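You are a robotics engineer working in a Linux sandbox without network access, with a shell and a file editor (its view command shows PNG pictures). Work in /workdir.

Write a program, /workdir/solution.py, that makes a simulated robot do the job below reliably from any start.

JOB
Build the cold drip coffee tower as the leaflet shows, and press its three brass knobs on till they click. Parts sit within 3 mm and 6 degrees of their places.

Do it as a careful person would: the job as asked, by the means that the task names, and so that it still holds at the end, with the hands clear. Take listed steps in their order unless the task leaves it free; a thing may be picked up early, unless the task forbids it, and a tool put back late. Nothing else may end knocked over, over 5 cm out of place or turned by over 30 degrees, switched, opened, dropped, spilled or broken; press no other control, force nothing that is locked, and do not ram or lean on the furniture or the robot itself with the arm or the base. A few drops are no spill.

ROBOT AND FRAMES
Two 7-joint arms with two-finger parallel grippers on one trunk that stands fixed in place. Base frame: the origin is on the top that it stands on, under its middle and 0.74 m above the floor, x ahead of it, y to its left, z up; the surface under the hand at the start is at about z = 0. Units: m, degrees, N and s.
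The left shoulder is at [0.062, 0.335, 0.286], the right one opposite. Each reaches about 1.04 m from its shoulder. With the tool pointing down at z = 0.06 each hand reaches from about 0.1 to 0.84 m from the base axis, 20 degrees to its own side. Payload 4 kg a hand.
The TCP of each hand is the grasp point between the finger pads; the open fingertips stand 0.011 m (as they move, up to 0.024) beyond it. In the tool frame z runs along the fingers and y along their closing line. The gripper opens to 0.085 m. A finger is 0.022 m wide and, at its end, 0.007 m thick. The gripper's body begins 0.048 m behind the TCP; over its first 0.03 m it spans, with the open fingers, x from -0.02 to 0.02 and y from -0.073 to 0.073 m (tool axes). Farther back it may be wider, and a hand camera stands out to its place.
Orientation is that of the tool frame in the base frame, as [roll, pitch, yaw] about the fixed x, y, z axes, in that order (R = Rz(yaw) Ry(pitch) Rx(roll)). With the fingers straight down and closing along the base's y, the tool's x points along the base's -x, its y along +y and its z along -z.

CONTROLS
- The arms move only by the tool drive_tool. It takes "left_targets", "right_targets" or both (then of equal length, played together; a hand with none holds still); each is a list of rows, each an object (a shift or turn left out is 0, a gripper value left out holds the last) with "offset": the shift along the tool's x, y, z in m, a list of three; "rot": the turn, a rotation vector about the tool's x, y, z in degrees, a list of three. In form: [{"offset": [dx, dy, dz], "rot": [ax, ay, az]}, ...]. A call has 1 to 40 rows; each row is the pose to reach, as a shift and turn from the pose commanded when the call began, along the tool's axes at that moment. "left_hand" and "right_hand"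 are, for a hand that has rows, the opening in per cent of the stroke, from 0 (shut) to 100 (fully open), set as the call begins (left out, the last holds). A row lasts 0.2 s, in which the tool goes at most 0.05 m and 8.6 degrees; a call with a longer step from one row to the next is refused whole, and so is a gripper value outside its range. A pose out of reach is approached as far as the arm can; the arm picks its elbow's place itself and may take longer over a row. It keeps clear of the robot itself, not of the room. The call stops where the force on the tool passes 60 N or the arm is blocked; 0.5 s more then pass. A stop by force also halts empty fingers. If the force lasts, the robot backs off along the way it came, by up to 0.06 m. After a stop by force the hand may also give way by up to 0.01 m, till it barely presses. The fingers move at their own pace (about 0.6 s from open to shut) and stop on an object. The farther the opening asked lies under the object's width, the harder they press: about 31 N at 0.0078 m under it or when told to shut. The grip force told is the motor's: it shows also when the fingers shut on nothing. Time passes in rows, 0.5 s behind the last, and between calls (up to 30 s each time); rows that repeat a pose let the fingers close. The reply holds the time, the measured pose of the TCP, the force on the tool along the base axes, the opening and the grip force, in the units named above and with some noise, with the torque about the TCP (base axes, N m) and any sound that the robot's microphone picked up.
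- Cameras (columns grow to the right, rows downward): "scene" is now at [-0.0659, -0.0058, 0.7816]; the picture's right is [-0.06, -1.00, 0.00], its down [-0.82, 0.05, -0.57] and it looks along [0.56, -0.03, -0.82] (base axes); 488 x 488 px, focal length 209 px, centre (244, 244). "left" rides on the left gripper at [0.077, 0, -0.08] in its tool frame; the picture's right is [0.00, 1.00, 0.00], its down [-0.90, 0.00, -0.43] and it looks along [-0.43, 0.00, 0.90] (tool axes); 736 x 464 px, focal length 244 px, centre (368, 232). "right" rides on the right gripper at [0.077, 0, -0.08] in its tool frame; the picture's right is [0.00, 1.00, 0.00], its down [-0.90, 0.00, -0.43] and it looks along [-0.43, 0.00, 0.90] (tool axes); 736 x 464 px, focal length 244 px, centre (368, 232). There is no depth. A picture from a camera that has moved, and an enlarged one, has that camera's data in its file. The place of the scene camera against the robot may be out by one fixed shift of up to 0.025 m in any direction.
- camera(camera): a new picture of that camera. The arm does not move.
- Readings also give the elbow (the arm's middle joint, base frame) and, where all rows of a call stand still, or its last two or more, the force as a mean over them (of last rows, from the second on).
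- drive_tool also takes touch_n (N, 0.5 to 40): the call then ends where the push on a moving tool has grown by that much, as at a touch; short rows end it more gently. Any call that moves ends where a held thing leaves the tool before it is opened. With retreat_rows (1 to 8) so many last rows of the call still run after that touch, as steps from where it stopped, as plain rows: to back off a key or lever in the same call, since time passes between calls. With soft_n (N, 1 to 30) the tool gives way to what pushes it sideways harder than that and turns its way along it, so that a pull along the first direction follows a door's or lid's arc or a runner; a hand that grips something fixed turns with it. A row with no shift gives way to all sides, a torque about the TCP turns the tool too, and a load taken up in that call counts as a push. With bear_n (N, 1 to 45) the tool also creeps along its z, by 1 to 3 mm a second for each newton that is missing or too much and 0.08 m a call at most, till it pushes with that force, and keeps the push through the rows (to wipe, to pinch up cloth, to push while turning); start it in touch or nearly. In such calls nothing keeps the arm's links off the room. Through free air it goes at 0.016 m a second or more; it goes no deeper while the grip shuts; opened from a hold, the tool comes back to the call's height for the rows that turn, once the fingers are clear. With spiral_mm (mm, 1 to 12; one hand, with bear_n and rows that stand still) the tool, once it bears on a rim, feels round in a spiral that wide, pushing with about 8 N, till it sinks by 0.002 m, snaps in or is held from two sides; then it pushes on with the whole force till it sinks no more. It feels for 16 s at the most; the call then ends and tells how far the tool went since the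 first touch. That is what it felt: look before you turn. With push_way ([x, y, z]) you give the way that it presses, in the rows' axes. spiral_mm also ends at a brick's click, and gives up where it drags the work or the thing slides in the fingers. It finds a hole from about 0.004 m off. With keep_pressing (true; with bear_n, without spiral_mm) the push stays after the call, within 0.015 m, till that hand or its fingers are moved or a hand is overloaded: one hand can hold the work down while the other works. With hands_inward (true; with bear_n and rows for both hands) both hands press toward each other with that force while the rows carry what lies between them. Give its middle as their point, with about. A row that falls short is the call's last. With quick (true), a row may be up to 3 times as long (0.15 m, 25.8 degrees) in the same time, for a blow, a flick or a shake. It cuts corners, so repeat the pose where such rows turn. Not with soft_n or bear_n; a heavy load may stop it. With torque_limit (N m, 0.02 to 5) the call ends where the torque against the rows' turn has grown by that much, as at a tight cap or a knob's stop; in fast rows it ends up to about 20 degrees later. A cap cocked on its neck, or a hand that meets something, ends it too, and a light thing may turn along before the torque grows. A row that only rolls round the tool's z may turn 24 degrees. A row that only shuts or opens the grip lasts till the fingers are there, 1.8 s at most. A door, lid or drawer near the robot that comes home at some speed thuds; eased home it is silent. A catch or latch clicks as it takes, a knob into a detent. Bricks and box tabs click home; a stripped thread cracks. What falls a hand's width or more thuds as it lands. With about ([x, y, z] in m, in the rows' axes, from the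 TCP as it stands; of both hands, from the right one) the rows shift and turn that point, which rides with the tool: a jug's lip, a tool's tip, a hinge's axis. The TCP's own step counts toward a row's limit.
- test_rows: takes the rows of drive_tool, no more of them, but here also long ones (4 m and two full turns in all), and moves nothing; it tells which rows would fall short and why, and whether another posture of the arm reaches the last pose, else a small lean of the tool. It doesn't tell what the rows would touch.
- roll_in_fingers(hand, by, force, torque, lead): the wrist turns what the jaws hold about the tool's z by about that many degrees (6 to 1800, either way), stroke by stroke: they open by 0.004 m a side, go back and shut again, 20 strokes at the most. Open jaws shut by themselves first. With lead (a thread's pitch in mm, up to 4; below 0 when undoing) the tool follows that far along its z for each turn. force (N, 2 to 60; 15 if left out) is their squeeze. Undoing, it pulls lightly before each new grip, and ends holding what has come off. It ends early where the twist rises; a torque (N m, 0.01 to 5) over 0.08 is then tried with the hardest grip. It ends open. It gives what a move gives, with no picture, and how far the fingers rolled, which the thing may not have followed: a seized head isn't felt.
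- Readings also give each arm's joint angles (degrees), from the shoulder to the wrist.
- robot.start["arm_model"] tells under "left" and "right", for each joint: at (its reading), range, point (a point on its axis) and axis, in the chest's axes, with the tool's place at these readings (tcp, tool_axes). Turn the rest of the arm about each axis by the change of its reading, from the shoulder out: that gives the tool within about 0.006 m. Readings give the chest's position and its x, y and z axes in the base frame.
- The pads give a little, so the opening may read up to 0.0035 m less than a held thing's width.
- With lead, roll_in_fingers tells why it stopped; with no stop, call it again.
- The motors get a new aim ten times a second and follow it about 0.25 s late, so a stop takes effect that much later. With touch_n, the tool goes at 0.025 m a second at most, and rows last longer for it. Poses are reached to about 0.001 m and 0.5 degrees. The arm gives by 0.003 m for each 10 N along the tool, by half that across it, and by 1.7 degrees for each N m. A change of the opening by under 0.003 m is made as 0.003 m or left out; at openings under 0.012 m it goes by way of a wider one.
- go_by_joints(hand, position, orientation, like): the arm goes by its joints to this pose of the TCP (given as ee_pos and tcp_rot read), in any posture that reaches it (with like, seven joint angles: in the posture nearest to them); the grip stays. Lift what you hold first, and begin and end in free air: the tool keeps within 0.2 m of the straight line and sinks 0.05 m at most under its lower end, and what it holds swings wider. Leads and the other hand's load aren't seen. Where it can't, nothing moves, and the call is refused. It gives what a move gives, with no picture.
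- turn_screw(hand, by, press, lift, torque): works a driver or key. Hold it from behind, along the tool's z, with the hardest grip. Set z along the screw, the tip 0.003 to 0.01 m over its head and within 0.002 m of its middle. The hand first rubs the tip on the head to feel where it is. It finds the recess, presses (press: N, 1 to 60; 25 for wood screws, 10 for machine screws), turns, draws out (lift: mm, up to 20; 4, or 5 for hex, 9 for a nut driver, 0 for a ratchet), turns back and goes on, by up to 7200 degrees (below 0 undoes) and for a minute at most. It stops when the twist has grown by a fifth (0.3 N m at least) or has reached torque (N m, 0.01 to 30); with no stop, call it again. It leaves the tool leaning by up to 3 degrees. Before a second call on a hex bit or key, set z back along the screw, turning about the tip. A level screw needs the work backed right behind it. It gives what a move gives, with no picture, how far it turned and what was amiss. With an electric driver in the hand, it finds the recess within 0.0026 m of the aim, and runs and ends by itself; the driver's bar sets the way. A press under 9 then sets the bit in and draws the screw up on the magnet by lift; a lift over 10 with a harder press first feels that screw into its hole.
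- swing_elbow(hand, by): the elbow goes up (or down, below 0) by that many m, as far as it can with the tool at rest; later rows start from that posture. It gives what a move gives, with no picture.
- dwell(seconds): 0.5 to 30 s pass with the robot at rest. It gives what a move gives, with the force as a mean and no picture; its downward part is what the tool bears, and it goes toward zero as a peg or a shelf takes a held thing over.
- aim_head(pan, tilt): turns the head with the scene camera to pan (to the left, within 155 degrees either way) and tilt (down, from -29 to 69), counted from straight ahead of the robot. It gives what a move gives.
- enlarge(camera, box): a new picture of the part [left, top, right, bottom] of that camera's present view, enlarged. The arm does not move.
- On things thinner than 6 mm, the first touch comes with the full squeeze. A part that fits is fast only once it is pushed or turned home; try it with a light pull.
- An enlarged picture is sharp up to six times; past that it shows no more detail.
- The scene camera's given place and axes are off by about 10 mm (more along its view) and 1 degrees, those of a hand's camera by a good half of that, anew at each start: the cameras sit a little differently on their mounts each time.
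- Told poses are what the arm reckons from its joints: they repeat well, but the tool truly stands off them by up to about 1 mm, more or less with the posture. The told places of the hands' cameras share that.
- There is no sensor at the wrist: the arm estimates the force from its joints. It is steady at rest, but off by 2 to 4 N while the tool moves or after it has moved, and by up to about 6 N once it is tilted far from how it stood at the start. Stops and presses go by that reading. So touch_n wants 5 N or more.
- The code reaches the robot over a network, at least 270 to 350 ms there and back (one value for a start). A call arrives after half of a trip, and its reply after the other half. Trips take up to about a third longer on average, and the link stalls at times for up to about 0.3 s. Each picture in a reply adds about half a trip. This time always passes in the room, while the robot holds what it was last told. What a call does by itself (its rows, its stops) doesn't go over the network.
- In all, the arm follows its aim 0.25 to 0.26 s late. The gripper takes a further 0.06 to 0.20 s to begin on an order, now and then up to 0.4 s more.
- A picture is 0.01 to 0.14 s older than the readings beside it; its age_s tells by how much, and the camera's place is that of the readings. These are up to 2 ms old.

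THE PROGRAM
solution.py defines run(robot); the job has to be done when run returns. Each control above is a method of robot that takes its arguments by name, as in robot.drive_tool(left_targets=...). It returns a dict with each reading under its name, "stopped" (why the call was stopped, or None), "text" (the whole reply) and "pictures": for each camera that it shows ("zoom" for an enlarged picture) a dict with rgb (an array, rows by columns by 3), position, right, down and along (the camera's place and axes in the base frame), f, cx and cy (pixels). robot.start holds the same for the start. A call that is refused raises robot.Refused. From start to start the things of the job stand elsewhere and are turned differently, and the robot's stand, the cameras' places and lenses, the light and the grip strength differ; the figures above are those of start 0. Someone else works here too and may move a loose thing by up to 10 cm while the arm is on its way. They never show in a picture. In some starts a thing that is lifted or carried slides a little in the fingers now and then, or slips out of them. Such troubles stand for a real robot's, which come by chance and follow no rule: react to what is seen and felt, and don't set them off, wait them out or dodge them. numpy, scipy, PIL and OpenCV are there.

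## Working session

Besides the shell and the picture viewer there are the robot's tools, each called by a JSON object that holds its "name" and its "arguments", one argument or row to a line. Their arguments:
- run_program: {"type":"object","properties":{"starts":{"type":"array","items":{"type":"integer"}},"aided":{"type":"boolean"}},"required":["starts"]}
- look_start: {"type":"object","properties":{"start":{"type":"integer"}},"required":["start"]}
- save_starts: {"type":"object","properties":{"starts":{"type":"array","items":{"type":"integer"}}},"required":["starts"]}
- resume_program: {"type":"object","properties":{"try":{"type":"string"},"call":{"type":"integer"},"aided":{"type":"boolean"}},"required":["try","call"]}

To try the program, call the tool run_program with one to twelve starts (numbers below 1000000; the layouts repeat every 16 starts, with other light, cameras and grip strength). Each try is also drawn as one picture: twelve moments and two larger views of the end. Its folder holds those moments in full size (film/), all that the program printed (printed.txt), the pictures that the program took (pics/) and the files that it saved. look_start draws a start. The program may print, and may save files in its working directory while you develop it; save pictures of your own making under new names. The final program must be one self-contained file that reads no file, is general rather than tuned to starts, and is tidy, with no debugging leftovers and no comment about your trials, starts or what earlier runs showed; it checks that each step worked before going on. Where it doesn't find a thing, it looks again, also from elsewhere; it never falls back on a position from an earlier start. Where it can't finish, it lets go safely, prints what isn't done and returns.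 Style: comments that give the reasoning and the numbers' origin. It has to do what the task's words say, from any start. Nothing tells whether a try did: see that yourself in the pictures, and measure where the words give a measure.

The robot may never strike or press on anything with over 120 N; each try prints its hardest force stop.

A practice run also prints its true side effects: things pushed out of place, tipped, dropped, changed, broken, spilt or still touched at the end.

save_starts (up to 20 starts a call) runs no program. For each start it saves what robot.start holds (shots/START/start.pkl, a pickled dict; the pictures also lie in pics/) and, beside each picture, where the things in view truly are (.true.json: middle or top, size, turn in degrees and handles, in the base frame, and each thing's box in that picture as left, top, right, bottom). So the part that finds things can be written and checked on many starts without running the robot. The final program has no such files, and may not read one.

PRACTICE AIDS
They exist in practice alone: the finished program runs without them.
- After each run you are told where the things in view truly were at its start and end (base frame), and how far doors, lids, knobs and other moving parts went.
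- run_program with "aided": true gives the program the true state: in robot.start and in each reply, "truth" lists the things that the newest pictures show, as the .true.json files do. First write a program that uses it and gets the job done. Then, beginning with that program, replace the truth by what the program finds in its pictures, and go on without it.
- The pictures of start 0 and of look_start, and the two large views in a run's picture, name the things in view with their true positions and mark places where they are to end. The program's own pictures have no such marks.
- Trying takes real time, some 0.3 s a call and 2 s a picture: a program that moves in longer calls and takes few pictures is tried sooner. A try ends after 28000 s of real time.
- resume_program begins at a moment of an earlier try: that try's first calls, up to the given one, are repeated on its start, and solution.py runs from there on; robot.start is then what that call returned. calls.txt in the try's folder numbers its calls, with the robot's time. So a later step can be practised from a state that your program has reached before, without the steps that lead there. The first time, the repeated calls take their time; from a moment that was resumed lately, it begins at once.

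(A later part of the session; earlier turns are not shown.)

```bash
cd /workdir && cat src/40_vision.py src/45_search.py
```

```text
# -------------------------------------------------------------------------------------- seeing

SURE = 0.5  # support from which a fit is believed; wrong fits stay under about 0.4


class Camera:
    """What is learnt about the hand camera: how it sits off its told place, and its white."""

    def __init__(self):
        self.set_error(np.zeros(6))
        self.white = np.full(3, 170.0)

    def balance(self, views):
        """Takes white from the mat, the largest bright and plain area in the pictures."""
        pixels = np.vstack([view.smooth[::4, ::4].reshape(-1, 3) for view in views])
        pixels = pixels[pixels.min(1) > 0.7 * pixels.max(1)]
        self.white = np.median(pixels[pixels.sum(1) >= np.median(pixels.sum(1))], 0)

    def set_error(self, error):
        """error is a shift (m) and a turn (radians) in the camera's own axes."""
        self.error, self.offset = error, Pose(error[:3], turn(np.degrees(error[3:])))


class View:
    """One picture, with the pose of the camera and of the fingers that stand in it."""

    def __init__(self, picture, camera, tool, opening):
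        self.camera, self.tool, self.fingers = camera, tool, finger_boxes(opening)
        u, _, vt = np.linalg.svd(np.array([picture[k] for k in ('right', 'down', 'along')]).T)
        self.told = Pose(picture['position'], u @ vt)
        self.f = picture['f']
        self.centre = np.array([picture['cx'], picture['cy']]) - 0.5  # a pixel's middle is whole
        self.rgb = np.ascontiguousarray(picture['rgb'])
        self.size = np.array(self.rgb.shape[1::-1])
        self.smooth = cv2.GaussianBlur(self.rgb.astype(np.float32), (0, 0), 0.8)
        self.dx, self.dy = (cv2.Sobel(self.smooth, -1, *d, scale=1 / 8) for d in ((1, 0), (0, 1)))
        # Most of a picture is plain, so its median slope is its grain; an edge must top that.
        self.grain = 0.8 + 2.0 * np.median(norm(self.dx[::4, ::4]))

    @property
    def pose(self):
        return self.told @ self.camera.offset

    @cached_property
    def field(self):
        """Per pixel, the way that nearby edges run, as cos and sin of the doubled angle. It is
        1 long by any clear edge, faint or strong, and near 0 in plain or tangled places."""
        xx, yy, xy = (cv2.GaussianBlur((a * b).sum(2), (0, 0), 2.0) for a, b in
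                      ((self.dx, self.dx), (self.dy, self.dy), (self.dx, self.dy)))
        return np.dstack([xx - yy, 2 * xy]) / (xx + yy + 0.5 * self.grain ** 2)[..., None]

    def pixels(self, local):
        return self.f * local[..., :2] / np.maximum(local[..., 2:], 1e-3) + self.centre

    def project(self, points):
        return self.pixels(self.pose.into(points))

    def shows(self, pixels, border=3):
        return ((pixels > border) & (pixels < self.size - 1 - border)).all(-1)

    @staticmethod
    def sample(image, pixels):
        pixels = np.clip(pixels, -9999, 9999).astype(np.float32)
        return cv2.remap(image, pixels, None, cv2.INTER_LINEAR, borderMode=cv2.BORDER_REPLICATE)

    def blocked(self, points, others):
        eye = self.pose.p
        hidden = boxes_hide(self.fingers, self.tool.into(points), self.tool.into(eye))
        for other in others:
            hidden |= other.hides(points, eye)
        return hidden

    def edges(self, thing, others=()):
        """The thing's edge points that this picture would show, their pixels, and the
        directions across the edges."""
        points, directions = thing.shape.edges(thing.pose.into(self.pose.p))
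        points, directions = thing.pose.out(points), directions @ thing.pose.R.T
        pixels = self.project(points)
        along = self.project(points + directions * MM) - pixels
        # An edge seen end-on crowds its points into a few pixels and tells nothing.
        keep = self.shows(pixels) & (norm(along) > 0.25 * MM * self.f / norm(points - self.pose.p))
        keep[keep] = ~self.blocked(points[keep], others)
        return points[keep], pixels[keep], unit(along[keep]) @ np.array([[0, 1], [-1, 0]])

    def likeness(self, pixels, colour):
        """1 where the pixels lie in a colour's ranges, falling to 0 a fifth outside them."""
        r, g, b = np.moveaxis(self.sample(self.smooth, pixels) / self.camera.white + 0.01, -1, 0)
        seen = np.log(np.stack([g / r, b / r, np.maximum(r, b)], -1) + 0.01)
        low, high = np.log(np.array(colour) + 0.01).T
        outside = np.maximum(np.maximum(low - seen, seen - high), 0)
        return np.maximum(1 - outside @ [8, 5, 2.5], 0)

    def nearest_edges(self, pixels, across, spread):
        """How far across each predicted edge the likeliest real one lies, and how clear it is."""
        steps = np.arange(-np.ceil(2.5 * spread) - 1, np.ceil(2.5 * spread) + 1.1, 0.5)
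        places = pixels[:, None] + steps[:, None] * across[:, None]
        dx, dy = self.sample(self.dx, places), self.sample(self.dy, places)
        nx, ny = across[:, 0, None, None], across[:, 1, None, None]
        slope = norm(dx * nx + dy * ny)
        # A slope along the predicted edge means that another edge crosses it here.
        strength = np.maximum(slope - 1.5 * norm(dy * nx - dx * ny), 0)[:, 1:-1]
        before, here, after = slope[:, :-2], slope[:, 1:-1], slope[:, 2:]
        clear = ((here >= before) & (here > after)) * strength / (strength + self.grain)
        merit = clear * np.sqrt(here / (here + 6 * self.grain))
        best = np.argmax(merit * np.exp(-0.5 * (steps[1:-1] / spread) ** 2), 1)
        at = np.arange(len(best)), best
        bend = np.minimum(before[at] - 2 * here[at] + after[at], -1e-6)
        shift = np.clip(0.25 * (before[at] - after[at]) / bend, -0.25, 0.25)
        return steps[best + 1] + shift, clear[at]


def scan(thing, views, shifts, others=()):
    """For each shift of the thing, how well the pictures' edges and colour agree with it."""
    patch = thing.pose.out(thing.shape.patch)
    colour, patches, seeing = np.zeros(len(shifts)), np.zeros(len(shifts)), []
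    for view in views:
        if view.shows(view.project(thing.middle), -60):
            seeing.append(view)
            pixels = view.project(patch + shifts[:, None])
            shown = view.shows(pixels) & ~view.blocked(patch, others)
            colour += (view.likeness(pixels, thing.shape.colour) * shown).sum(1)
            patches += shown.sum(1)
    colour /= np.maximum(patches, 4)
    scores, worth = np.zeros(len(shifts)), np.flatnonzero(colour > 0.3)
    if len(worth):
        total, count = 0, 0
        for view in seeing:
            points, _, across = view.edges(thing, others)
            if len(points):
                every = slice(None, None, len(points) // 70 + 1)
                nx, ny = across[every].T
                pixels = view.pixels(view.pose.into(points[every])
                                     + (shifts[worth] @ view.pose.R)[:, None])
                field, shown = view.sample(view.field, pixels), view.shows(pixels)
                agree = field[..., 0] * (nx * nx - ny * ny) + field[..., 1] * 2 * nx * ny
                total, count = total + (agree * shown).sum(1), count + shown.sum(1)
        # The added count keeps a few lucky points at a picture's border from scoring high.
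        scores[worth] = total / (count + 15) * (0.5 + 0.5 * colour[worth])
    return scores


def refine(thing, views, slack, others=(), frame=np.eye(3), reach=3 * MM, calibrate=False):
    """Moves the thing till its edges lie on the pictures' (reweighted least squares).

    slack is how far its present pose may be out: three shifts (m) and three turns (degrees)
    along the axes of frame. With calibrate, the camera's place on its mount is fitted too.
    """
    camera = views[0].camera
    axes = np.kron(np.eye(2), frame)
    sigma = np.r_[slack[:3], np.radians(slack[3:])]
    stiffness = np.zeros((12, 12))
    stiffness[:6, :6] = axes @ np.diag(sigma ** -2) @ axes.T
    # The stated errors of a hand camera's place: some 6 mm and 0.6 degrees.
    stiffness[6:, 6:] = np.diag(np.repeat([0.006, 0.011], 3) ** -2.0)
    moved, free = np.r_[np.zeros(6), camera.error], 12 if calibrate else 6
    for share in (1, 0.7, 0.5, 0.35, 0.25, 0.15, 0, 0):
        rows, gaps, weights, spreads = [], [], [], []
        for view in views:
            points, pixels, across = view.edges(thing, others)
            if len(points) < 8:
                continue
            local = view.pose.into(points)
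            spread = max(share * reach * view.f / local[:, 2].mean(), 1.5)
            gap, clear = view.nearest_edges(pixels, across, spread)
            # How many pixels an edge moves across itself as its point moves in the room.
            pull = np.c_[across, -(across * local[:, :2]).sum(1) / local[:, 2]]
            pull *= view.f / local[:, 2:]
            world = pull @ view.pose.R.T
            rows.append(np.c_[world, np.cross(points - thing.middle, world),
                              -pull, -np.cross(local, pull)][:, :free])
            gaps.append(gap)
            weights.append(clear ** 2)
            spreads.append(np.full(len(gap), 0.5 * spread))
        if not rows:
            return
        rows, gaps, weights, spreads = map(np.concatenate, (rows, gaps, weights, spreads))
        step, hold = np.zeros(free), stiffness[:free, :free]
        for _ in range(4):
            # Errors along one edge go together, so a point counts as good to 1.5 pixels only.
            weight = weights / (1 + ((gaps - rows @ step) / spreads) ** 2) / 1.5 ** 2
            step = np.linalg.solve(rows.T @ (rows * weight[:, None]) + hold,
                                   rows.T @ (gaps * weight) - hold @ moved[:free])
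        moved[:free] += step
        thing.pose = thing.pose.turned(turn(np.degrees(step[3:6])), thing.middle).shifted(step[:3])
        if calibrate:
            camera.set_error(moved[6:].copy())


def support(thing, views, others=()):
    """The share of the thing's edges that the pictures bear out, lessened by a wrong colour."""
    found, count, colours = 0, 0, []
    patch = thing.pose.out(thing.shape.patch)
    for view in views:
        points, pixels, across = view.edges(thing, others)
        if len(points) >= 8:
            # An edge counts within 1.3 pixels, or 0.5 mm in a close picture.
            near = max(1.3, 0.5 * MM * view.f / norm(thing.middle - view.pose.p))
            gap, clear = view.nearest_edges(pixels, across, 0.6 * near)
            found += (np.minimum(clear / 0.5, 1) * (np.abs(gap) < near)).sum()
            count += len(points)
            pixels = view.project(patch)
            shown = view.shows(pixels) & ~view.blocked(patch, others)
            colours += list(view.likeness(pixels[None], thing.shape.colour)[0, shown])
    return found / (count + 5) * min(1, 0.4 + np.mean(colours) if colours else 1)



def fit(thing, views, slack, others, frame=np.eye(3), starts=None):
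    """Refines a thing from one or more first poses and returns the best support. The thing is
    moved only if that is sure."""
    best = 0
    for pose in starts or [thing.pose]:
        trial = Thing(thing.shape, pose)
        refine(trial, views, slack, others, frame)
        merit = support(trial, views, others)
        if merit > max(best, SURE):
            thing.pose = trial.pose
        best = max(best, merit)
    return best


def raised_points(a, b):
    """Points of whatever stands on the table, from two pictures taken a small step apart."""
    images = []
    for view in a, b:
        # Dividing by the surroundings takes out the change of exposure between the pictures.
        grey = view.smooth.mean(2) + 10
        images.append(np.uint8(np.clip(128 * grey / cv2.GaussianBlur(grey, (0, 0), 12), 0, 255)))
    here = cv2.goodFeaturesToTrack(images[0], 2500, 0.02, 3)
    if here is None:
        return np.zeros((0, 3))
    there = cv2.calcOpticalFlowPyrLK(*images, here, None, winSize=(11, 11))[0]
    back = cv2.calcOpticalFlowPyrLK(*images[::-1], there, None, winSize=(11, 11))[0]
    matrices = [np.array([[v.f, 0, v.centre[0]], [0, v.f, v.centre[1]], [0, 0, 1]])
                @ np.c_[v.pose.R.T, v.pose.inverse().p] for v in (a, b)]
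    points = cv2.triangulatePoints(*matrices, here[:, 0].T, there[:, 0].T)
    points = (points[:3] / (points[3] + 1e-12)).T
    good = (norm(back - here)[:, 0] < 0.3) & (norm(b.project(points) - there[:, 0]) < 0.4)
    points = points[good & (points[:, 2] > 0.025) & (points[:, 2] < a.tool.p[2] - 0.04)]
    # A wrong match lands by itself, while a real surface gives its points neighbours.
    return points[cKDTree(points).query_ball_point(points, 0.02, return_length=True) > 4]

# ----------------------------------------------------------------------------------- searching

TILE = 0.064  # within such a square a part looks much the same from a camera 0.3 m away
IN_TILE = grid(*[np.arange(-TILE / 2 + 2 * MM, TILE / 2, 4 * MM)] * 2, [0])


def tiles(centre, reach):
    """The middles of the tiles that cover a disc on the table."""
    side = np.arange(-np.ceil(reach / TILE), np.ceil(reach / TILE) + 1) * TILE
    spots = grid(side, side, [0])
    return level(centre) + spots[norm(spots) <= reach]


def resting(shape, tilt, heading, floor):
    """The pose of a part that rests on a floor, its axis leaning by tilt towards heading."""
    R = turn(UP * heading) @ turn(NORTH * tilt)
    lowest = (shape.rims[0] @ R[2]).min()
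    return Pose(UP * (floor - lowest) - level(R @ UP) * shape.height / 2, R)


def overlap(a, b):
    """Whether two things claim the same room, so that one of them must be a false find."""
    if not (a.shape.round or b.shape.round):
        return norm(a.middle - b.middle) < a.shape.radius + b.shape.radius - 0.02
    return any(one.contains(other.pose.out(np.vstack([other.shape.patch, other.shape.middle]))
                            ).any() for one, other in ((a, b), (b, a)))


def colour_near(shape, views, pose):
    """A quick test for a tile: whether most pictures show the part's colour anywhere in it."""
    reach = TILE / 2 + shape.height / 2
    side = spaced(-reach, reach, 4 * MM)
    points = pose.out(shape.patch).mean(0) + grid(side, side, [0])
    votes = [(view.likeness(pixels[None], shape.colour) > 0.7).sum() >= 3 for view in views
             for pixels in [view.project(points)] if view.shows(pixels).mean() > 0.3]
    return 2 * sum(votes) >= len(votes) > 0


def leads(shape, views, spots, stances, others, shifts=IN_TILE, count=12):
    """The likeliest places of a part, from sliding each stance about each spot."""
    found = []
    for spot in spots:
        if colour_near(shape, views, stances[0].shifted(level(spot))):
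            for stance in stances:
                pose = stance.shifted(level(spot))
                scores = scan(Thing(shape, pose), views, shifts)
                for _ in range(3):
                    best = np.argmax(scores)
                    found.append((scores[best], Thing(shape, pose.shifted(shifts[best]))))
                    scores[norm(shifts - shifts[best]) < 14 * MM] = 0
    chosen = []
    for score, thing in sorted(found, key=lambda lead: -lead[0]):
        if score < 0.08 or len(chosen) == count:
            break
        # One place gets a second and third try only in a clearly different stance.
        near = [t for t in chosen if norm(thing.middle - t.middle) < 12 * MM]
        new = all(norm(turn_vector(thing.pose.R @ t.pose.R.T)) > 20 for t in near)
        if new and len(near) < 3 and not any(overlap(thing, other) for other in others):
            chosen.append(thing)
    return chosen


def guesses(shape, views, spots, others, fallen):
    """Lists of leads for a part, the likeliest way of resting first."""
    headings = range(0, 360, 5)
    if shape is BASE:
        yield leads(BASE, views, spots, [resting(BASE, 0, h, MAT) for h in headings], others)
    elif shape is SHELF:
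        # The big hole is found first, as it looks the same however the shelf is turned.
        for floor in (MAT + RAIL.thick, MAT - 2 * MM):
            holes = leads(SHELF_HOLE, views, spots, [Pose(UP * floor)], [], count=8)
            near = grid(*[spaced(-4 * MM, 4 * MM, 2 * MM)] * 2, [0])
            yield leads(SHELF, views, [hole.pose.p for hole in holes],
                        [resting(SHELF, 0, h, floor) for h in headings], others, near)
    else:
        upright = leads(shape, views, spots, [Pose(UP * MAT), Pose(UP * 2 * MM)], others)
        places = [thing.middle for thing in upright[:8]]
        yield upright
        # Across the mat's edge a part leans by up to 22 degrees.
        yield leads(shape, views, places,
                    [resting(shape, tilt, heading, 0) for tilt, step in ((9, 45), (18, 24))
                     for heading in range(0, 360, step)], others)
        if fallen:
            step = int(np.clip(0.6 / shape.height, 5, 15))  # its ends move 5 mm a step
            stances = [resting(shape, tilt, heading, 0) for tilt in (0, *shape.fallen)
                       for heading in range(0, 360, step if tilt % 180 else 360)]
            floors = [(MAT, spots), (0, spots)]
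            floors += [(plate.pose.p[2] + plate.shape.thick,
                        spots[norm(level(spots - plate.middle)) < plate.shape.half + TILE / 2])
                       for plate in others if not plate.shape.round]
            for floor, near in floors:
                yield leads(shape, views, near, [s.shifted(UP * floor) for s in stances], others)


def search(shape, views, spots, others, wanted=1, fallen=False):
    """Up to wanted parts of a shape that the pictures show within half a tile of the spots and
    apart from the other things, best first, each as (support, thing)."""
    found = []
    for things in guesses(shape, views, spots, others, fallen):
        for thing in things:
            refine(thing, views, [0.01, 0.01, 0.004, 8, 8, 8], others, reach=4 * MM)
            found.append((support(thing, views, others), thing))
        apart = []
        for merit, thing in sorted(found, key=lambda pair: -pair[0]):
            if not any(overlap(thing, other) for other in [*others, *(t for _, t in apart)]):
                apart.append((merit, thing))
        found = apart[:wanted]
        if len(found) == wanted and found[-1][0] > SURE + 0.1:
            break
    return found
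```

```bash
cd /workdir && cat src/50_planning.py src/60_arm.py
```

```text
# ------------------------------------------------------------------------------ reach and room

SHOULDER = np.array([0.062, -0.335, 0.286])
UPPER_ARM, FOREARM, WRIST_TO_TCP = 0.421, 0.314, 0.310  # from the arm's model

Posture = namedtuple('Posture', 'elbow wrist stretch bend roll')


def pointing_down(heading):
    """Tool axes with the fingers straight down and the camera facing towards a heading."""
    return turn(UP * heading) @ np.diag([-1.0, 1, -1])


def posture(tool):
    """How the arm stands for a tool pose with its elbow up. bend and roll are the angles of its
    last two joints."""
    wrist = tool.p - WRIST_TO_TCP * tool.axis
    stretch, line = norm(wrist - SHOULDER), unit(wrist - SHOULDER)
    along = (UPPER_ARM ** 2 - FOREARM ** 2 + stretch ** 2) / (2 * stretch)
    aside = np.sqrt(max(UPPER_ARM ** 2 - along ** 2, 0))
    elbow = SHOULDER + along * line + aside * unit(UP - line[2] * line)
    forearm = wrist - elbow
    return Posture(elbow, wrist, stretch, angle(forearm, tool.axis), bearing(forearm @ tool.R))


def in_reach(tool):
    """Whether the arm takes this pose well short of its joints' stops (elbow straight at a
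    stretch of 0.735 and folded at 0.24, bend 117, roll 175) and with the wrist not straight."""
    arm = posture(tool)
    return 0.30 < arm.stretch < 0.71 and 18 < arm.bend < 110 and abs(arm.roll) < 145


def with_forearm(tool, points):
    """Points given in the tool frame, and points under the forearm, in the base frame."""
    arm = posture(tool)
    middle = arm.wrist + np.linspace(0, 1, 12)[:, None] * (arm.elbow - arm.wrist)
    under = grid([-0.025, 0, 0.025], [-0.025, 0, 0.025], [-0.05])
    return np.vstack([tool.out(points), (middle[:, None] + under).reshape(-1, 3)])


class Heights:
    """A map of how high things stand. Each further layer has them widened by one more cell.

    All counts as solid down to the table, so a hand that is clear of the map stays clear on its
    way straight up. The part about to be gripped (own) is in every layer, but isn't widened.
    """
    CELL, LAYERS = 2 * MM, 11
    CORNER, SIZE = np.array([-0.3, -1.1]), np.array([750, 900])

    def __init__(self, points, own=np.zeros((0, 3))):
        layers = [self.drawn(points)]
        for count in range(1, self.LAYERS):
            # Squares and crosses by turns widen a point to an octagon.
            form = cv2.MORPH_RECT if count % 2 else cv2.MORPH_CROSS
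            layers.append(cv2.dilate(layers[-1], cv2.getStructuringElement(form, (3, 3))))
        self.layers = np.maximum(layers, self.drawn(own))

    def cells(self, points):
        return np.clip((points[:, :2] - self.CORNER) // self.CELL, 0, self.SIZE - 1).astype(int).T

    def drawn(self, points):
        layer = np.full(self.SIZE, -1, np.float32)
        np.maximum.at(layer, tuple(self.cells(points)), points[:, 2].astype(np.float32))
        return layer

    def room(self, points):
        """How many layers the points stay above: 0 where they would strike something."""
        (i, j), z = self.cells(points), points[:, 2] - 0.5 * MM
        near = self.layers[-1, i, j] > z
        return int((self.layers[:, i[near], j[near]] <= z[near]).all(1).sum())

    def rise(self, points):
        """How far the points must rise to pass over the mat and 20 mm wide of all on it."""
        i, j = self.cells(points)
        return (np.maximum(self.layers[-1, i, j], MAT) - points[:, 2]).max()


ROW_SHIFT, ROW_RISE, ROW_TURN = 0.033, 0.026, 7  # together still under a row's 0.05 m and 8.6


def line(start, goal, step=ROW_SHIFT):
    """Poses on the straight way from start to goal, one for each row."""
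    spin = turn_vector(goal.R @ start.R.T)
    count = int(max(norm(goal.p - start.p) / step, norm(spin) / ROW_TURN)) + 1
    return [Pose(start.p + share * (goal.p - start.p), turn(share * spin) @ start.R)
            for share in np.linspace(0, 1, count + 1)[1:]]


def route(start, goal, points, heights):
    """Poses from start to goal that keep the points (tool frame) 18 mm over what they pass.

    The way goes no higher than it must, so that what slips out has only a short fall. It turns
    whichever way round keeps the last joint from its stop.
    """
    leans = [swing(-UP, pose.axis) for pose in (start, goal)]
    first, last = (bearing(-lean.T @ pose.R[:, 0]) for lean, pose in zip(leans, (start, goal)))
    lean, change = turn_vector(leans[0]), turn_vector(leans[1]) - turn_vector(leans[0])
    ways = []
    for spin in wrap(last - first) + np.array([0, 360, -360]):
        count = int(max(norm(level(goal.p - start.p)) / ROW_SHIFT,
                        (abs(spin) + norm(change)) / ROW_TURN)) + 1
        ways.append([Pose(start.p + share * (goal.p - start.p),
                          turn(lean + share * change) @ pointing_down(first + share * spin))
                     for share in np.linspace(0, 1, count + 1)])
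    way = min(ways, key=lambda way: (max(abs(posture(p).roll) for p in way) > 172, len(way)))
    z = np.array([pose.p[2] + heights.rise(with_forearm(pose, points)) + 0.018 for pose in way])
    # Each row also clears what its neighbours must, as the arm lags and rounds corners.
    z = np.max([z, np.r_[z[1:], goal.p[2]], np.r_[start.p[2], z[:-1]]], 0)
    z = np.minimum(np.maximum.accumulate(z), np.maximum.accumulate(z[::-1])[::-1])
    rows = np.arange(len(z))
    z = (z - ROW_RISE * np.abs(rows - rows[:, None])).max(1)
    way = [Pose([*pose.p[:2], height], pose.R) for pose, height in zip(way, z)]
    return line(start, way[0], ROW_RISE) + way + way[-1:] + line(way[-1], goal, ROW_RISE)


# --------------------------------------------------------------------------------------- grips

# Beside the part, the fingers open 8 mm a side to take it and 4.5 mm a side to let it go.
TAKE_GAP, LEAVE_GAP = 16 * MM, 9 * MM
PITCHES = [0, 180] + [sign * pitch for pitch in (10, 20, 30, 45, 60, 75, 90, 110, 135, 160)
                      for sign in (1, -1)]

Hold = namedtuple('Hold', 'cost shape width pose')  # pose is the part's in the tool frame
Plan = namedtuple('Plan', 'cost hold take goal')  # the tool's pose to take it, the part's to end


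@lru_cache(maxsize=None)
def holds(shape):
    """The ways to have a part between the pads. Best is its grip point in their middle and
    10 mm from their tips, with 12 mm of it or more touching them."""
    found = []
    for (width, bottom, top, best), pitch, flip, (x, depth) in product(
            shape.grips, PITCHES, [0] if shape.round else [0, 180],
            grid([0, -3.5, 3.5, -7, 7], [10, 13, 7, 4, 1])):
        R, tip = turn(NORTH * (180 + pitch)) @ turn(UP * flip), tip_reach(width)
        pose = Pose([x * MM, 0, tip - depth * MM] - R @ [0, shape.grip_y, best], R)
        along = pose.out(grid([0], [shape.grip_y], np.arange(bottom + MM / 2, top, MM)))
        touching = ((np.abs(along[:, 0]) < PAD) & (np.abs(along[:, 2] - tip + 0.018) < 0.018)).sum()
        if touching >= min(6, len(along)):
            cost = 0.5 * abs(depth - 10) + 0.4 * abs(x) + max(12 - touching, 0)
            found.append(Hold(cost, shape, width, pose))
    return found


def easiest(tools, points, heights, floor, rise, limit):
    """The tool pose that costs least, if under limit, with its cost. Tilt and a lack of room
    cost; the pose must be in reach, also lifted by rise, and keep the hand over the floor."""
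    best = None
    for tool in tools:
        cost = angle(tool.axis, -UP) / 12
        if cost < min(limit, 7.6) and in_reach(tool) and in_reach(tool.shifted(UP * rise)):
            hand = with_forearm(tool, points)
            room = heights.room(hand) if hand[:, 2].min() > floor + MM else 0
            cost += 24 / 2 ** room + abs(posture(tool).roll) / 1000
            if room and cost < limit:
                best, limit = tool, cost
    return best, limit


def spins(thing):
    """The poses of a part that can't be told from its present one."""
    return [thing.pose @ Pose([0, 0, 0], turn(UP * spin))
            for spin in range(0, 360, 10 if thing.shape.round else 360)]


def plan_grip(thing, goals, entry, obstacles, limit=60):
    """The cheapest way to take a thing and set it down in one of the goals, or None."""
    starts, floor = spins(thing), np.clip(thing.skin[:, 2].min(), 0, MAT)
    here, there = Heights(obstacles, thing.skin), Heights(obstacles)
    ups = [np.array([pose.R[2] for pose in poses]) for poses in (starts, goals)]

    def least_tilt_cost(hold):
        return [angle(up, -hold.pose.R[2]).min() / 12 for up in ups]

    best = None
    for hold in sorted(holds(thing.shape), key=lambda hold: hold.cost + sum(least_tilt_cost(hold))):
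        taking, leaving = least_tilt_cost(hold)
        if hold.cost + taking + leaving >= limit:
            break
        back = hold.pose.inverse()
        tools = [tool for tool in (pose @ back for pose in starts)
                 if all(norm(turn_vector(tool.R @ R.T)) > 15 for R in thing.failed)]
        take, cost = easiest(tools, hand_points(hold.width + TAKE_GAP, hold.width), here, floor, 0.15,
                             limit - hold.cost - leaving)
        if take:
            leave, more = easiest([pose @ back for pose in goals],
                                  hand_points(hold.width + LEAVE_GAP, hold.width), there, MAT,
                                  entry + 0.06, limit - hold.cost - cost)
            if leave:
                limit = hold.cost + cost + more
                best = Plan(limit, hold, take, leave @ hold.pose)
    return best


# ------------------------------------------------------------------------------------- the arm

class Mishap(Exception):
    """Something did not go as planned, and is worth another try."""


class Arm:
    """The right arm, its camera and its load. Moves are reckoned from the measured pose, so
    errors do not add up and a stop needs no bookkeeping."""

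    def __init__(self, robot):
        self.robot, self.camera = robot, Camera()
        self.load = None  # the Hold of what is in the fingers
        self.clicks = 0
        self.read(robot.start)
        self.wide = View(robot.start['pictures']['right'], self.camera, self.pose, self.opening)
        self.mount = self.pose.inverse() @ self.wide.told

    @staticmethod
    def pose_in(reply, hand):
        axes = Rotation.from_euler('xyz', reply[f'{hand}_tcp_rot'], degrees=True).as_matrix()
        return Pose(reply[f'{hand}_ee_pos'], axes)

    def read(self, reply):
        self.pose, self.opening = self.pose_in(reply, 'right'), reply['right_width']
        self.clicks += len(re.findall('heard:.*(snap|click)', reply['text']))
        if self.load and (self.opening < self.load.width - 6 * MM
                          or 'left the tool' in (reply['stopped'] or '')):
            self.load = None
            raise Mishap('it slipped out of the fingers')
        return reply

    @staticmethod
    def rows(start, path):
        return [{'offset': start.into(pose.p).tolist(),
                 'rot': turn_vector(start.R.T @ pose.R).tolist()} for pose in path]

    def drive(self, path, opening=None, **options):
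        """Plays a list of poses, in as many calls as it takes. Tells whether it got to the end."""
        if opening is not None:
            options['right_hand'] = 100 * min(opening / STROKE, 1)
        while path:
            # A call takes 40 rows, and a rotation vector can't tell turns of over half a circle.
            turned = np.cumsum([norm(turn_vector(a.R.T @ b.R))
                                for a, b in zip([self.pose] + path, path[:40])])
            count = int((turned < 160).sum())
            now, path = path[:count], path[count:]
            reply = self.read(self.robot.drive_tool(right_targets=self.rows(self.pose, now),
                                                    **options))
            if reply['stopped'] or not self.is_at(now[-1], 5 * MM):
                return False
        return True

    def is_at(self, pose, near):
        return norm(pose.p - self.pose.p) < near and norm(turn_vector(pose.R.T @ self.pose.R)) < 1.5

    def stay(self, count, **options):
        self.drive([self.pose] * count, **options)

    def set_opening(self, opening):
        self.stay(2, opening=opening)

    def lift(self, rise):
        """Goes straight up. After a press the first try may only take the force off."""
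        goal = self.pose.shifted(UP * rise)
        for _ in range(3):
            if self.drive(line(self.pose, goal, 0.015)):
                return
        raise Mishap('the hand could not rise')

    def plumb(self, goal, touch, step=4 * MM, opening=None):
        """Lines up over the goal and goes down to it, or till the push grows by touch (N)."""
        over = Pose([*goal.p[:2], self.pose.p[2]], goal.R)
        self.drive(line(self.pose, over, step) + line(over, goal, step), opening, touch_n=touch)

    def look(self, points=None, box=None):
        """A picture, enlarged up to 2.5 times about the points, or of a box, or whole."""
        size = self.wide.size
        if points is not None:
            pixels = self.wide.pixels((self.pose @ self.mount).into(points))
            low, high = pixels.min(0) - 20, pixels.max(0) + 20
            half = size / 2 * np.clip(((high - low) / size).max(), 0.4, 1)
            middle = np.clip((low + high) / 2, half, size - half)
            box = *(middle - half), *(middle + half)
        box = [int(round(edge)) for edge in box or (0, 0, *size)]
        reply = self.read(self.robot.enlarge(camera='right', box=box))
        return View(reply['pictures']['zoom'], self.camera, self.pose, self.opening)

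    def park_left_arm(self):
        """One hand does the whole job, so the other waits high up on its own side."""
        start = self.pose_in(self.robot.start, 'left')
        over = Pose([*start.p[:2], max(start.p[2], LEFT_PARK[2])], start.R)
        path = line(start, over) + line(over, Pose(LEFT_PARK, start.R))
        self.read(self.robot.drive_tool(left_targets=self.rows(start, path[:40])))

    def go_home(self):
        """Rises, and takes the posture that the planning assumes: elbow up, joints mid-range."""
        self.drive(line(self.pose, Pose([*self.pose.p[:2], HOME.p[2]], self.pose.R)))
        self.read(self.robot.go_by_joints(
            hand='right', position=HOME.p.tolist(), like=HOME_JOINTS,
            orientation=Rotation.from_matrix(HOME.R).as_euler('xyz', degrees=True).tolist()))


LEFT_PARK = 0.28, 0.56, 0.36
HOME = Pose([0.43, -0.26, 0.39], pointing_down(135))  # mid-reach, over the tower and the leaflet
HOME_JOINTS = [11, 10, 0, 80, 0, 90, -56]
```

```bash
cd /workdir && cat src/70_table.py src/80_job.py
```

```text
# ----------------------------------------------------------------------------------- the table

# Bold colours are sought first; what they take up is then ruled out for grey steel and glass.
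SEARCH_ORDER = SHELF, BOWL, CUP, LID, NEEDLE, SHORT_POST, KNOB, SIEVE, LONG_POST, BEAKER
# Places to survey from, in the base plate's frame: two rows along the mat, high enough to pass
# over the 0.265 m leaflet. The box is the part of the picture that looks down past the fingers.
STATIONS = [(x, y, 0.332) for x, y in
            ((0, -0.04), (-0.22, -0.04), (-0.26, 0.12), (0, 0.12), (0.26, 0.12), (0.22, -0.04))]
DOWN_BOX = 145, 0, 591, 281
ON_MAT = [0.01, 0.01, 0.1 * MM, 0.1, 0.1, 2]  # slack of the base, which can only slide and spin
NUDGED = [3 * MM, 3 * MM, 1 * MM, 2, 2, 2]  # slack of a part that was seen before


class Table:
    """What stands where, the looking that keeps it known, and the hand's way between things."""

    def __init__(self, arm):
        self.arm = arm
        self.tower = []  # the base, then the parts in their order
        self.loose, self.holders = [], []
        self.clutter = np.zeros((0, 3))  # points of the leaflet and whatever else is no part
        self.bare = np.zeros((0, 3))  # places on the mat

    @property
    def things(self):
        return self.tower + self.loose

    def missing(self, shape):
        return (sum(step.shape is shape for step in STEPS)
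                - sum(thing.shape is shape for thing in self.things))

    def others(self, thing):
        return [other for other in self.things if other is not thing]

    def obstacles(self, but=None):
        # Print gives points some 20 mm apart and none on the margin, so each stands for a patch.
        patch = grid(*[spaced(-14 * MM, 14 * MM, 2 * MM)] * 2, [0])
        return np.vstack([(self.clutter[:, None] + patch).reshape(-1, 3)]
                         + [thing.skin for thing in self.others(but) + self.holders])

    def moving_points(self):
        arm = self.arm
        points = hand_points(round(arm.opening, 2), 0)
        if arm.load:
            points = np.vstack([points, arm.load.pose.out(arm.load.shape.skin[::3])])
        return points

    def travel(self, goal, opening=None):
        heights = Heights(self.obstacles())
        for _ in range(3):
            if self.arm.drive(route(self.arm.pose, goal, self.moving_points(), heights), opening):
                return
        raise Mishap('the arm did not get where it should')

    def hover(self, point, heading):
        """Points the hand down from as near to a point as its reach and the room allow."""
        heights = Heights(self.obstacles())
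        for share in np.linspace(0, 1, 21):
            place = point + share * level(HOME.p - point)
            outward = bearing(place - SHOULDER)
            tool = Pose(place, pointing_down(outward + np.clip((heading - outward) % 360, 45, 315)))
            rise = heights.rise(with_forearm(tool, self.moving_points())) + 0.02
            tool = tool.shifted(UP * max(rise, 0))
            if in_reach(tool):
                break
        self.travel(tool)

    def look_round(self, point, height):
        """Three pictures of a place; turning the hand swings its camera round it."""
        outward, views = bearing(point - SHOULDER), []
        turns = [90, 180, 270]
        for heading in turns if posture(self.arm.pose).roll > 0 else turns[::-1]:
            self.hover(level(point) + UP * height, outward + heading)
            views.append(self.arm.look(box=DOWN_BOX))
        return views

    def survey(self, shift=0.0, pairs=None):
        """Pictures of the whole mat. pairs, if given, takes wide pairs that show its surround."""
        arm, base, views = self.arm, self.tower[0].pose, []
        for station in STATIONS:
            self.hover(base.out(station + NORTH * shift), bearing(base.R[:, 1]))
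            views.append(arm.look(box=DOWN_BOX))
            if pairs is not None and station[1] > 0:
                first = arm.look()
                aside = arm.pose.R[:, 1] * np.sign(arm.pose.into(HOME.p)[1]) * 0.022
                arm.drive([arm.pose.shifted(aside)])
                pairs.append((first, arm.look()))
        return views

    def find_base(self):
        for shift, heading in product((0, 0.2), (135, 225, 60, 300)):
            self.hover(HOME.p + NORTH * shift, heading)
            view = self.arm.look()
            self.arm.camera.balance([view])
            for merit, base in search(BASE, [view], tiles(HOME.p, 0.55), []):
                if merit > SURE:
                    return base
        raise Mishap('the base is nowhere to be seen')

    def explore(self):
        """Finds the base, calibrates the camera on it, and finds all else."""
        base, pairs = self.find_base(), []
        self.tower = [base]
        views = self.survey(pairs=pairs)
        self.arm.camera.balance(views)
        self.clutter = np.vstack([raised_points(*pair) for pair in pairs])
        base.pose = resting(BASE, 0, bearing(base.pose.R[:, 0]), MAT).shifted(level(base.pose.p))
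        refine(base, views, ON_MAT, reach=8 * MM, calibrate=True)
        # Seen from several sides, the camera's own offset comes apart from the base's place.
        # At 0.18 m the fingers still pass over the tallest part.
        close = self.look_round(base.middle, 0.18)
        for reach in 8 * MM, 4 * MM, 2 * MM:
            refine(base, views + close, ON_MAT, reach=reach, calibrate=True)
        if support(base, close) < SURE:
            raise Mishap('the camera could not be calibrated on the base')
        self.clutter = np.vstack([raised_points(*pair) for pair in pairs])
        self.note_bare_mat(views)
        self.follow_up(self.take_stock(views, self.kit_tiles(0.22), fallen=False))
        self.holders = [Thing(shape, Pose([*thing.pose.out(EAST * x)[:2], MAT], thing.pose.R))
                        for thing in self.loose for shape, x in HOLDERS.get(thing.shape, ())]

    def kit_tiles(self, aside):
        base = self.tower[0].pose
        spots = tiles(base.p, 0.6)
        return spots[(np.abs(base.into(spots))[:, :2] < [aside + 0.25, aside]).all(1)]

    def note_bare_mat(self, views):
        spots = self.tower[0].pose.out(grid(spaced(-0.36, 0.36, 0.015), spaced(-0.2, 0.2, 0.015), [0]))
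        ring = spots[:, None] + circle(0, 0, 0.03, 0, 1)[0]
        votes = 0
        for view in views:
            pixels = view.project(ring)
            votes += (view.likeness(pixels, WHITE) * view.shows(pixels)).mean(1) > 0.85
        self.bare = spots[votes >= 2]

    def take_stock(self, views, spots, fallen=True):
        """Checks the loose parts that the pictures show and seeks the missing ones about the
        spots. Returns the places of finds that were too faint to be believed."""
        for thing in list(self.loose):
            shown = sum(view.shows(view.project(thing.middle), 30)
                        and not view.blocked(thing.middle[None], self.others(thing))[0]
                        for view in views)
            if shown > 1 and fit(thing, views, NUDGED, self.others(thing)) < SURE:
                self.loose.remove(thing)
        faint = []
        for shape in filter(self.missing, SEARCH_ORDER):
            for merit, thing in search(shape, views, spots, self.things, self.missing(shape), fallen):
                if merit > SURE:
                    self.loose.append(thing)
                else:
                    faint.append(thing.middle)
        # The picture pairs also gave points on the parts, which mustn't stay when those are gone.
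        parts = cKDTree(np.vstack([thing.skin[::9, :2] for thing in self.things]))
        self.clutter = self.clutter[(parts.query(self.clutter[:, :2])[0] > 0.03)
                                    | (self.clutter[:, 2] > 0.16)]
        return faint

    def follow_up(self, places):
        for place in places:
            if any(map(self.missing, SEARCH_ORDER)):
                self.take_stock(self.look_round(place, 0.26), tiles(place, 0.1))

    def seek_missing(self):
        """Surveys anew, each time from other places, till no part is missing."""
        for shift in 0.04, -0.06:
            if any(map(self.missing, SEARCH_ORDER)):
                self.follow_up(self.take_stock(self.survey(shift), self.kit_tiles(0.28)))

    def free_spots(self, thing):
        """Two places on the bare mat, with room round them and not far from a thing."""
        room = cKDTree(self.obstacles(thing)[::5, :2]).query(self.bare[:, :2])[0]
        merit = np.minimum(room, 0.1) - 0.1 * norm(self.bare - thing.middle)
        merit[room < 0.045] = -np.inf
        spots = []
        while len(spots) < 2 and np.isfinite(merit).any():
            spots.append(level(self.bare[np.argmax(merit)]))
            merit[norm(self.bare - spots[-1]) < 0.15] = -np.inf
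        return spots


# ------------------------------------------------------------------------------------- the job

TOUCH = 8  # N; clear of the force reading's 4 N of error in motion
TRIES = 8  # for each step, counting those that only stand a fallen part up again


class Builder:
    def __init__(self, robot):
        self.arm = Arm(robot)
        self.table = Table(self.arm)
        self.troubles = Mishap, robot.Refused

    def build(self):
        self.arm.park_left_arm()
        self.arm.go_home()
        self.table.explore()
        self.table.seek_missing()
        for step in STEPS:
            self.insist(step)
            if step.shape is KNOB:
                self.press(self.table.tower[-1])

    def insist(self, step):
        trouble = None
        for _ in range(TRIES):
            try:
                if trouble is not None and self.recover(step, trouble):
                    return
                trouble = None
                if self.attempt(step):
                    return
            except self.troubles as mishap:
                print(f'{step.shape.name}: {mishap}')
                trouble = self.arm.pose.p
        raise Mishap(f'the {step.shape.name} could not be fitted')

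    def recover(self, step, place):
        """Frees the hand and looks at how things stand now. True if the part is home after all."""
        arm, table = self.arm, self.table
        if arm.load:
            self.put_aside()
        views = table.look_round(place, 0.26)
        if table.missing(step.shape) and self.is_home(step, views):
            return True
        table.follow_up(table.take_stock(views, tiles(place, 0.17)))
        table.seek_missing()
        return False

    def attempt(self, step):
        """Takes a part and fits it (True), or only stands it up better (False)."""
        thing, plan, entry, final = self.choose(step)
        self.take(thing, plan)
        self.clicks = self.arm.clicks
        placed = self.set_down(plan.goal, entry, self.bearer(step) if final else None)
        view = self.arm.look(placed.skin)
        if final:
            if not self.is_home(step, [view]):
                raise Mishap('it is not seen in its place')
        elif fit(placed, [view], NUDGED, self.table.things) > SURE:
            self.table.loose.append(placed)
        else:
            raise Mishap('it did not stay as it was set down')
        return final

    # Where parts go.

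    def bearer(self, step):
        return [thing for thing in self.table.tower if thing.shape is step.on][-1]

    def home(self, step):
        """The part's pose in the tower: lined up with its bearer, at the leaflet's height."""
        x, y, z = np.array(step.place) * MM
        under = self.bearer(step).pose
        R = turn(UP * bearing(under.R[:, 0]))
        return Pose(level(under.p) + R @ [x, y, MAT + z], R)

    def is_home(self, step, views):
        """Looks for the part in its place, and enters it as fitted or, if crooked, as loose."""
        table, home = self.table, self.home(step)
        thing = Thing(step.shape, home)
        starts = [home.shifted(UP * share * step.entry * MM) for share in (0, 0.5, 1)]
        if fit(thing, views, [2 * MM] * 3 + [3, 3, 1], table.things, starts=starts) < SURE:
            return False
        if norm(thing.middle - home.out(step.shape.middle)) < 3 * MM and thing.tilt < 5:
            table.tower.append(Thing(step.shape, home))
            return True
        if len(views) > 1:
            table.loose.append(thing)
        return False

    def rests(self, thing):
        """Ways to put a part aside, as (cost, poses, entry). One that is upside down may need
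        two turns, as the hand near the table can't tilt it by more than some 110 degrees."""
        shape, table = thing.shape, self.table
        if shape is NEEDLE:
            for holder in table.holders:
                if holder.shape is BLOCK:
                    yield 0, spins(Thing(shape, holder.pose.shifted(UP * 2 * MM))), shape.sunk
        stances = {NEEDLE: [(10, 86)], LID: [(0, 0), (4, 25)]}.get(shape, [(0, 0)])
        if thing.tilt > 125 and shape is not LID:
            stances = stances + [(10, 90)]
        for spot, (cost, tilt) in product(table.free_spots(thing), stances):
            yield cost, [resting(shape, sign * tilt, heading, MAT).shifted(spot)
                         for sign in ((1, -1) if tilt else (1,))
                         for heading in range(0, 360, 10)], 0

    def choose(self, step):
        """The part that is easiest to fit and the plan for it. One that lies is stood up first,
        unless it goes into the tower more easily as it is."""
        table, options = self.table, []
        for thing in table.loose:
            if thing.shape is step.shape:
                obstacles, entry = table.obstacles(thing), step.entry * MM
                plan = plan_grip(thing, spins(Thing(step.shape, self.home(step))), entry, obstacles)
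                if plan:
                    options.append((plan.cost, thing, plan, entry, True))
                if thing.tilt > 30 or not plan:
                    for cost, goals, entry in self.rests(thing):
                        limit = min([60] + [option[0] for option in options]) - cost
                        plan = plan_grip(thing, goals, entry, obstacles, limit)
                        if plan:
                            options.append((plan.cost + cost, thing, plan, entry, False))
        if not options:
            raise Mishap('none is to be seen where the hand can take it')
        return min(options, key=lambda option: option[0])[1:]

    # Handling.

    def take(self, thing, plan):
        arm, table, hold = self.arm, self.table, plan.hold
        opening = hold.width + TAKE_GAP
        # The last look is from close by, with the fingertips 30 mm over the part. Fingers that
        # must open further do so only on the way down, where the plan has found room for it.
        rise = thing.skin[:, 2].max() + 0.03 - plan.take.out(UP * tip_reach(0))[2]
        table.travel(plan.take.shifted(UP * rise), opening if opening < arm.opening else None)
        before = thing.pose
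        if fit(thing, [arm.look(thing.skin)], NUDGED, table.others(thing)) < SURE:
            raise Mishap('it is no longer where it was')
        if thing.tilt < 3:
            thing.pose = thing.pose.turned(swing(thing.pose.axis, before.axis), thing.middle)
        tool = thing.pose @ before.inverse() @ plan.take
        arm.plumb(tool, TOUCH, opening=opening)
        # The edge of the mat may stop a finger a little early, which does no harm.
        reached = arm.is_at(tool, 5 * MM)
        if reached:
            arm.set_opening(0)
        if not reached or abs(arm.opening - hold.width) > 3.5 * MM:
            thing.failed.append(tool.R)
            arm.set_opening(opening)
            arm.lift(rise)
            raise Mishap('the fingers did not get hold of it')
        table.loose.remove(thing)
        arm.load = hold._replace(pose=hold.pose.shifted((tool.p - arm.pose.p)[2] * arm.pose.R[2]))

    def measure(self, bearer):
        """One picture tells how the part now sits in the fingers and where its bearer is, so
        that the errors of camera and arm drop out. Returns how far the tower was out."""
        arm, table = self.arm, self.table
        held = Thing(arm.load.shape, arm.pose @ arm.load.pose)
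        view = arm.look(np.vstack([thing.skin for thing in (held, bearer) if thing]))
        # The pads fix the part across their faces; it can slide down, and swing between them.
        across, pinch = arm.pose.R[:, 1], arm.pose.out(UP * (tip_reach(arm.opening) - 0.01))
        side = unit(np.cross(across, UP))
        frame = np.c_[side, across, np.cross(side, across)]
        for swings in (0,), (-12, 12, -25, 25, -40, 40):
            starts = [(arm.pose @ arm.load.pose).turned(turn(across * by), pinch)
                      .shifted(-UP * slide * MM) for by in swings for slide in (0, 5, 10, 16)]
            if fit(held, [view], [1.5 * MM, 0.4 * MM, 4 * MM, 0.7, 2.5, 1], table.things, frame,
                   starts) > SURE:
                break
        arm.load = arm.load._replace(pose=arm.pose.inverse() @ held.pose)
        if not bearer:
            return Pose([0, 0, 0])
        seen, others = Thing(bearer.shape, bearer.pose), table.others(bearer) + [held]
        merit = fit(seen, [view], [3 * MM, 3 * MM, 0.4 * MM, 0.3, 0.3, 1], others)
        if merit < SURE and len(view.edges(bearer, others)[0]) > 80:
            raise Mishap('the tower is not where it was')
        spin = turn(UP * turn_vector(seen.pose.R @ bearer.pose.R.T)[2])
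        shift = Pose(level(seen.pose.p) - spin @ level(bearer.pose.p), spin)
        for thing in table.tower:
            thing.pose = shift @ thing.pose
        return shift

    def set_down(self, goal, entry, bearer=None):
        """Brings the load to a pose, lets go, and rises. Returns the thing as it should stand."""
        arm, table = self.arm, self.table
        for _ in range(4):
            over = (goal @ arm.load.pose.inverse()).shifted(UP * (entry + 0.02))
            if arm.is_at(over, 0.02):
                arm.drive(line(arm.pose, over))
            else:
                table.travel(over)
            goal = self.measure(bearer) @ goal
            tool = goal @ arm.load.pose.inverse()
            # After a large correction, the part is measured again from where it then hangs.
            if norm(level(tool.p - arm.pose.p)) < 0.012 and angle(tool.axis, arm.pose.axis) < 8:
                if self.lower(tool, entry):
                    break
                arm.lift(over.p[2] - arm.pose.p[2])
        else:
            raise Mishap('it would not go into its place')
        placed = Thing(arm.load.shape, goal)
        self.let_go(placed.skin[:, 2].max())
        return placed

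    def lower(self, tool, entry):
        """Lowers the load till it touches, and tells whether that was as deep as it should be."""
        arm = self.arm
        # A knob rests 1.5 mm high till it is pressed; on the mat, any touch will do.
        near = 10 * MM if not entry else 3.7 * MM if arm.load.shape is KNOB else 2.2 * MM
        arm.plumb(tool.shifted(UP * (entry + 4 * MM)), TOUCH)
        arm.plumb(tool.shifted(-UP * (6 if entry else 14) * MM), TOUCH)
        if arm.pose.p[2] - tool.p[2] > near and entry:
            arm.stay(4, bear_n=10, spiral_mm=4, push_way=(-arm.pose.R[2]).tolist())
        return arm.pose.p[2] - tool.p[2] < near

    def let_go(self, top):
        """Opens just enough, and rises till the fingertips are 30 mm over a height."""
        arm = self.arm
        width, arm.load = arm.load.width, None
        arm.set_opening(width + LEAVE_GAP)
        arm.lift(max(top + 0.03 - arm.pose.out(UP * tip_reach(width))[2], 0.02))

    def put_aside(self):
        arm, table = self.arm, self.table
        held, heights = Thing(arm.load.shape, arm.pose @ arm.load.pose), Heights(table.obstacles())
        for _, goals, entry in self.rests(held):
            tool, _ = easiest([goal @ arm.load.pose.inverse() for goal in goals],
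                              hand_points(arm.load.width + LEAVE_GAP, arm.load.width), heights,
                              MAT, entry + 0.06, 60)
            if tool:
                table.loose.append(self.set_down(tool @ arm.load.pose, entry))
                return

    def press(self, knob):
        """Presses a knob with the shut fingertips till it clicks, which takes 12 to 20 N."""
        arm = self.arm
        tool = Pose(knob.pose.out(UP * (KNOB.height + tip_reach(0))),
                    swing(arm.pose.axis, -UP) @ arm.pose.R)
        for force in 25, 38:
            if arm.clicks == self.clicks:
                arm.drive(line(arm.pose, tool.shifted(UP * 0.012), 0.015), opening=0)
                arm.plumb(tool.shifted(-UP * 0.02), force, step=1.5 * MM)
                arm.lift(0.025)
        if arm.clicks == self.clicks:
            print('Not sure: a knob was pressed with 38 N, but no click was heard.')

    def withdraw(self):
        """Sets down whatever is still held, and takes the hand clear of the tower."""
        arm = self.arm
        for action in self.put_aside, self.put_anywhere:
            if arm.load:
                with suppress(*self.troubles):
                    action()
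        with suppress(*self.troubles):
            self.table.travel(HOME)

    def put_anywhere(self):
        """The last resort: over the barest place, down till the load touches, and open."""
        arm = self.arm
        held = Thing(arm.load.shape, arm.pose @ arm.load.pose)
        for spot in self.table.free_spots(held)[:1]:
            self.table.travel(Pose(arm.pose.p + level(spot - held.middle), arm.pose.R))
        arm.plumb(Pose(level(arm.pose.p), arm.pose.R), TOUCH)
        self.let_go(arm.pose.p[2] + 0.06)


def run(robot):
    builder = Builder(robot)
    try:
        builder.build()
        print('The tower is built.')
    except builder.troubles as mishap:
        left = STEPS[max(len(builder.table.tower) - 1, 0):]
        print(f'Stopped: {mishap}. Not fitted:', ', '.join(step.shape.name for step in left))
    builder.withdraw()
```

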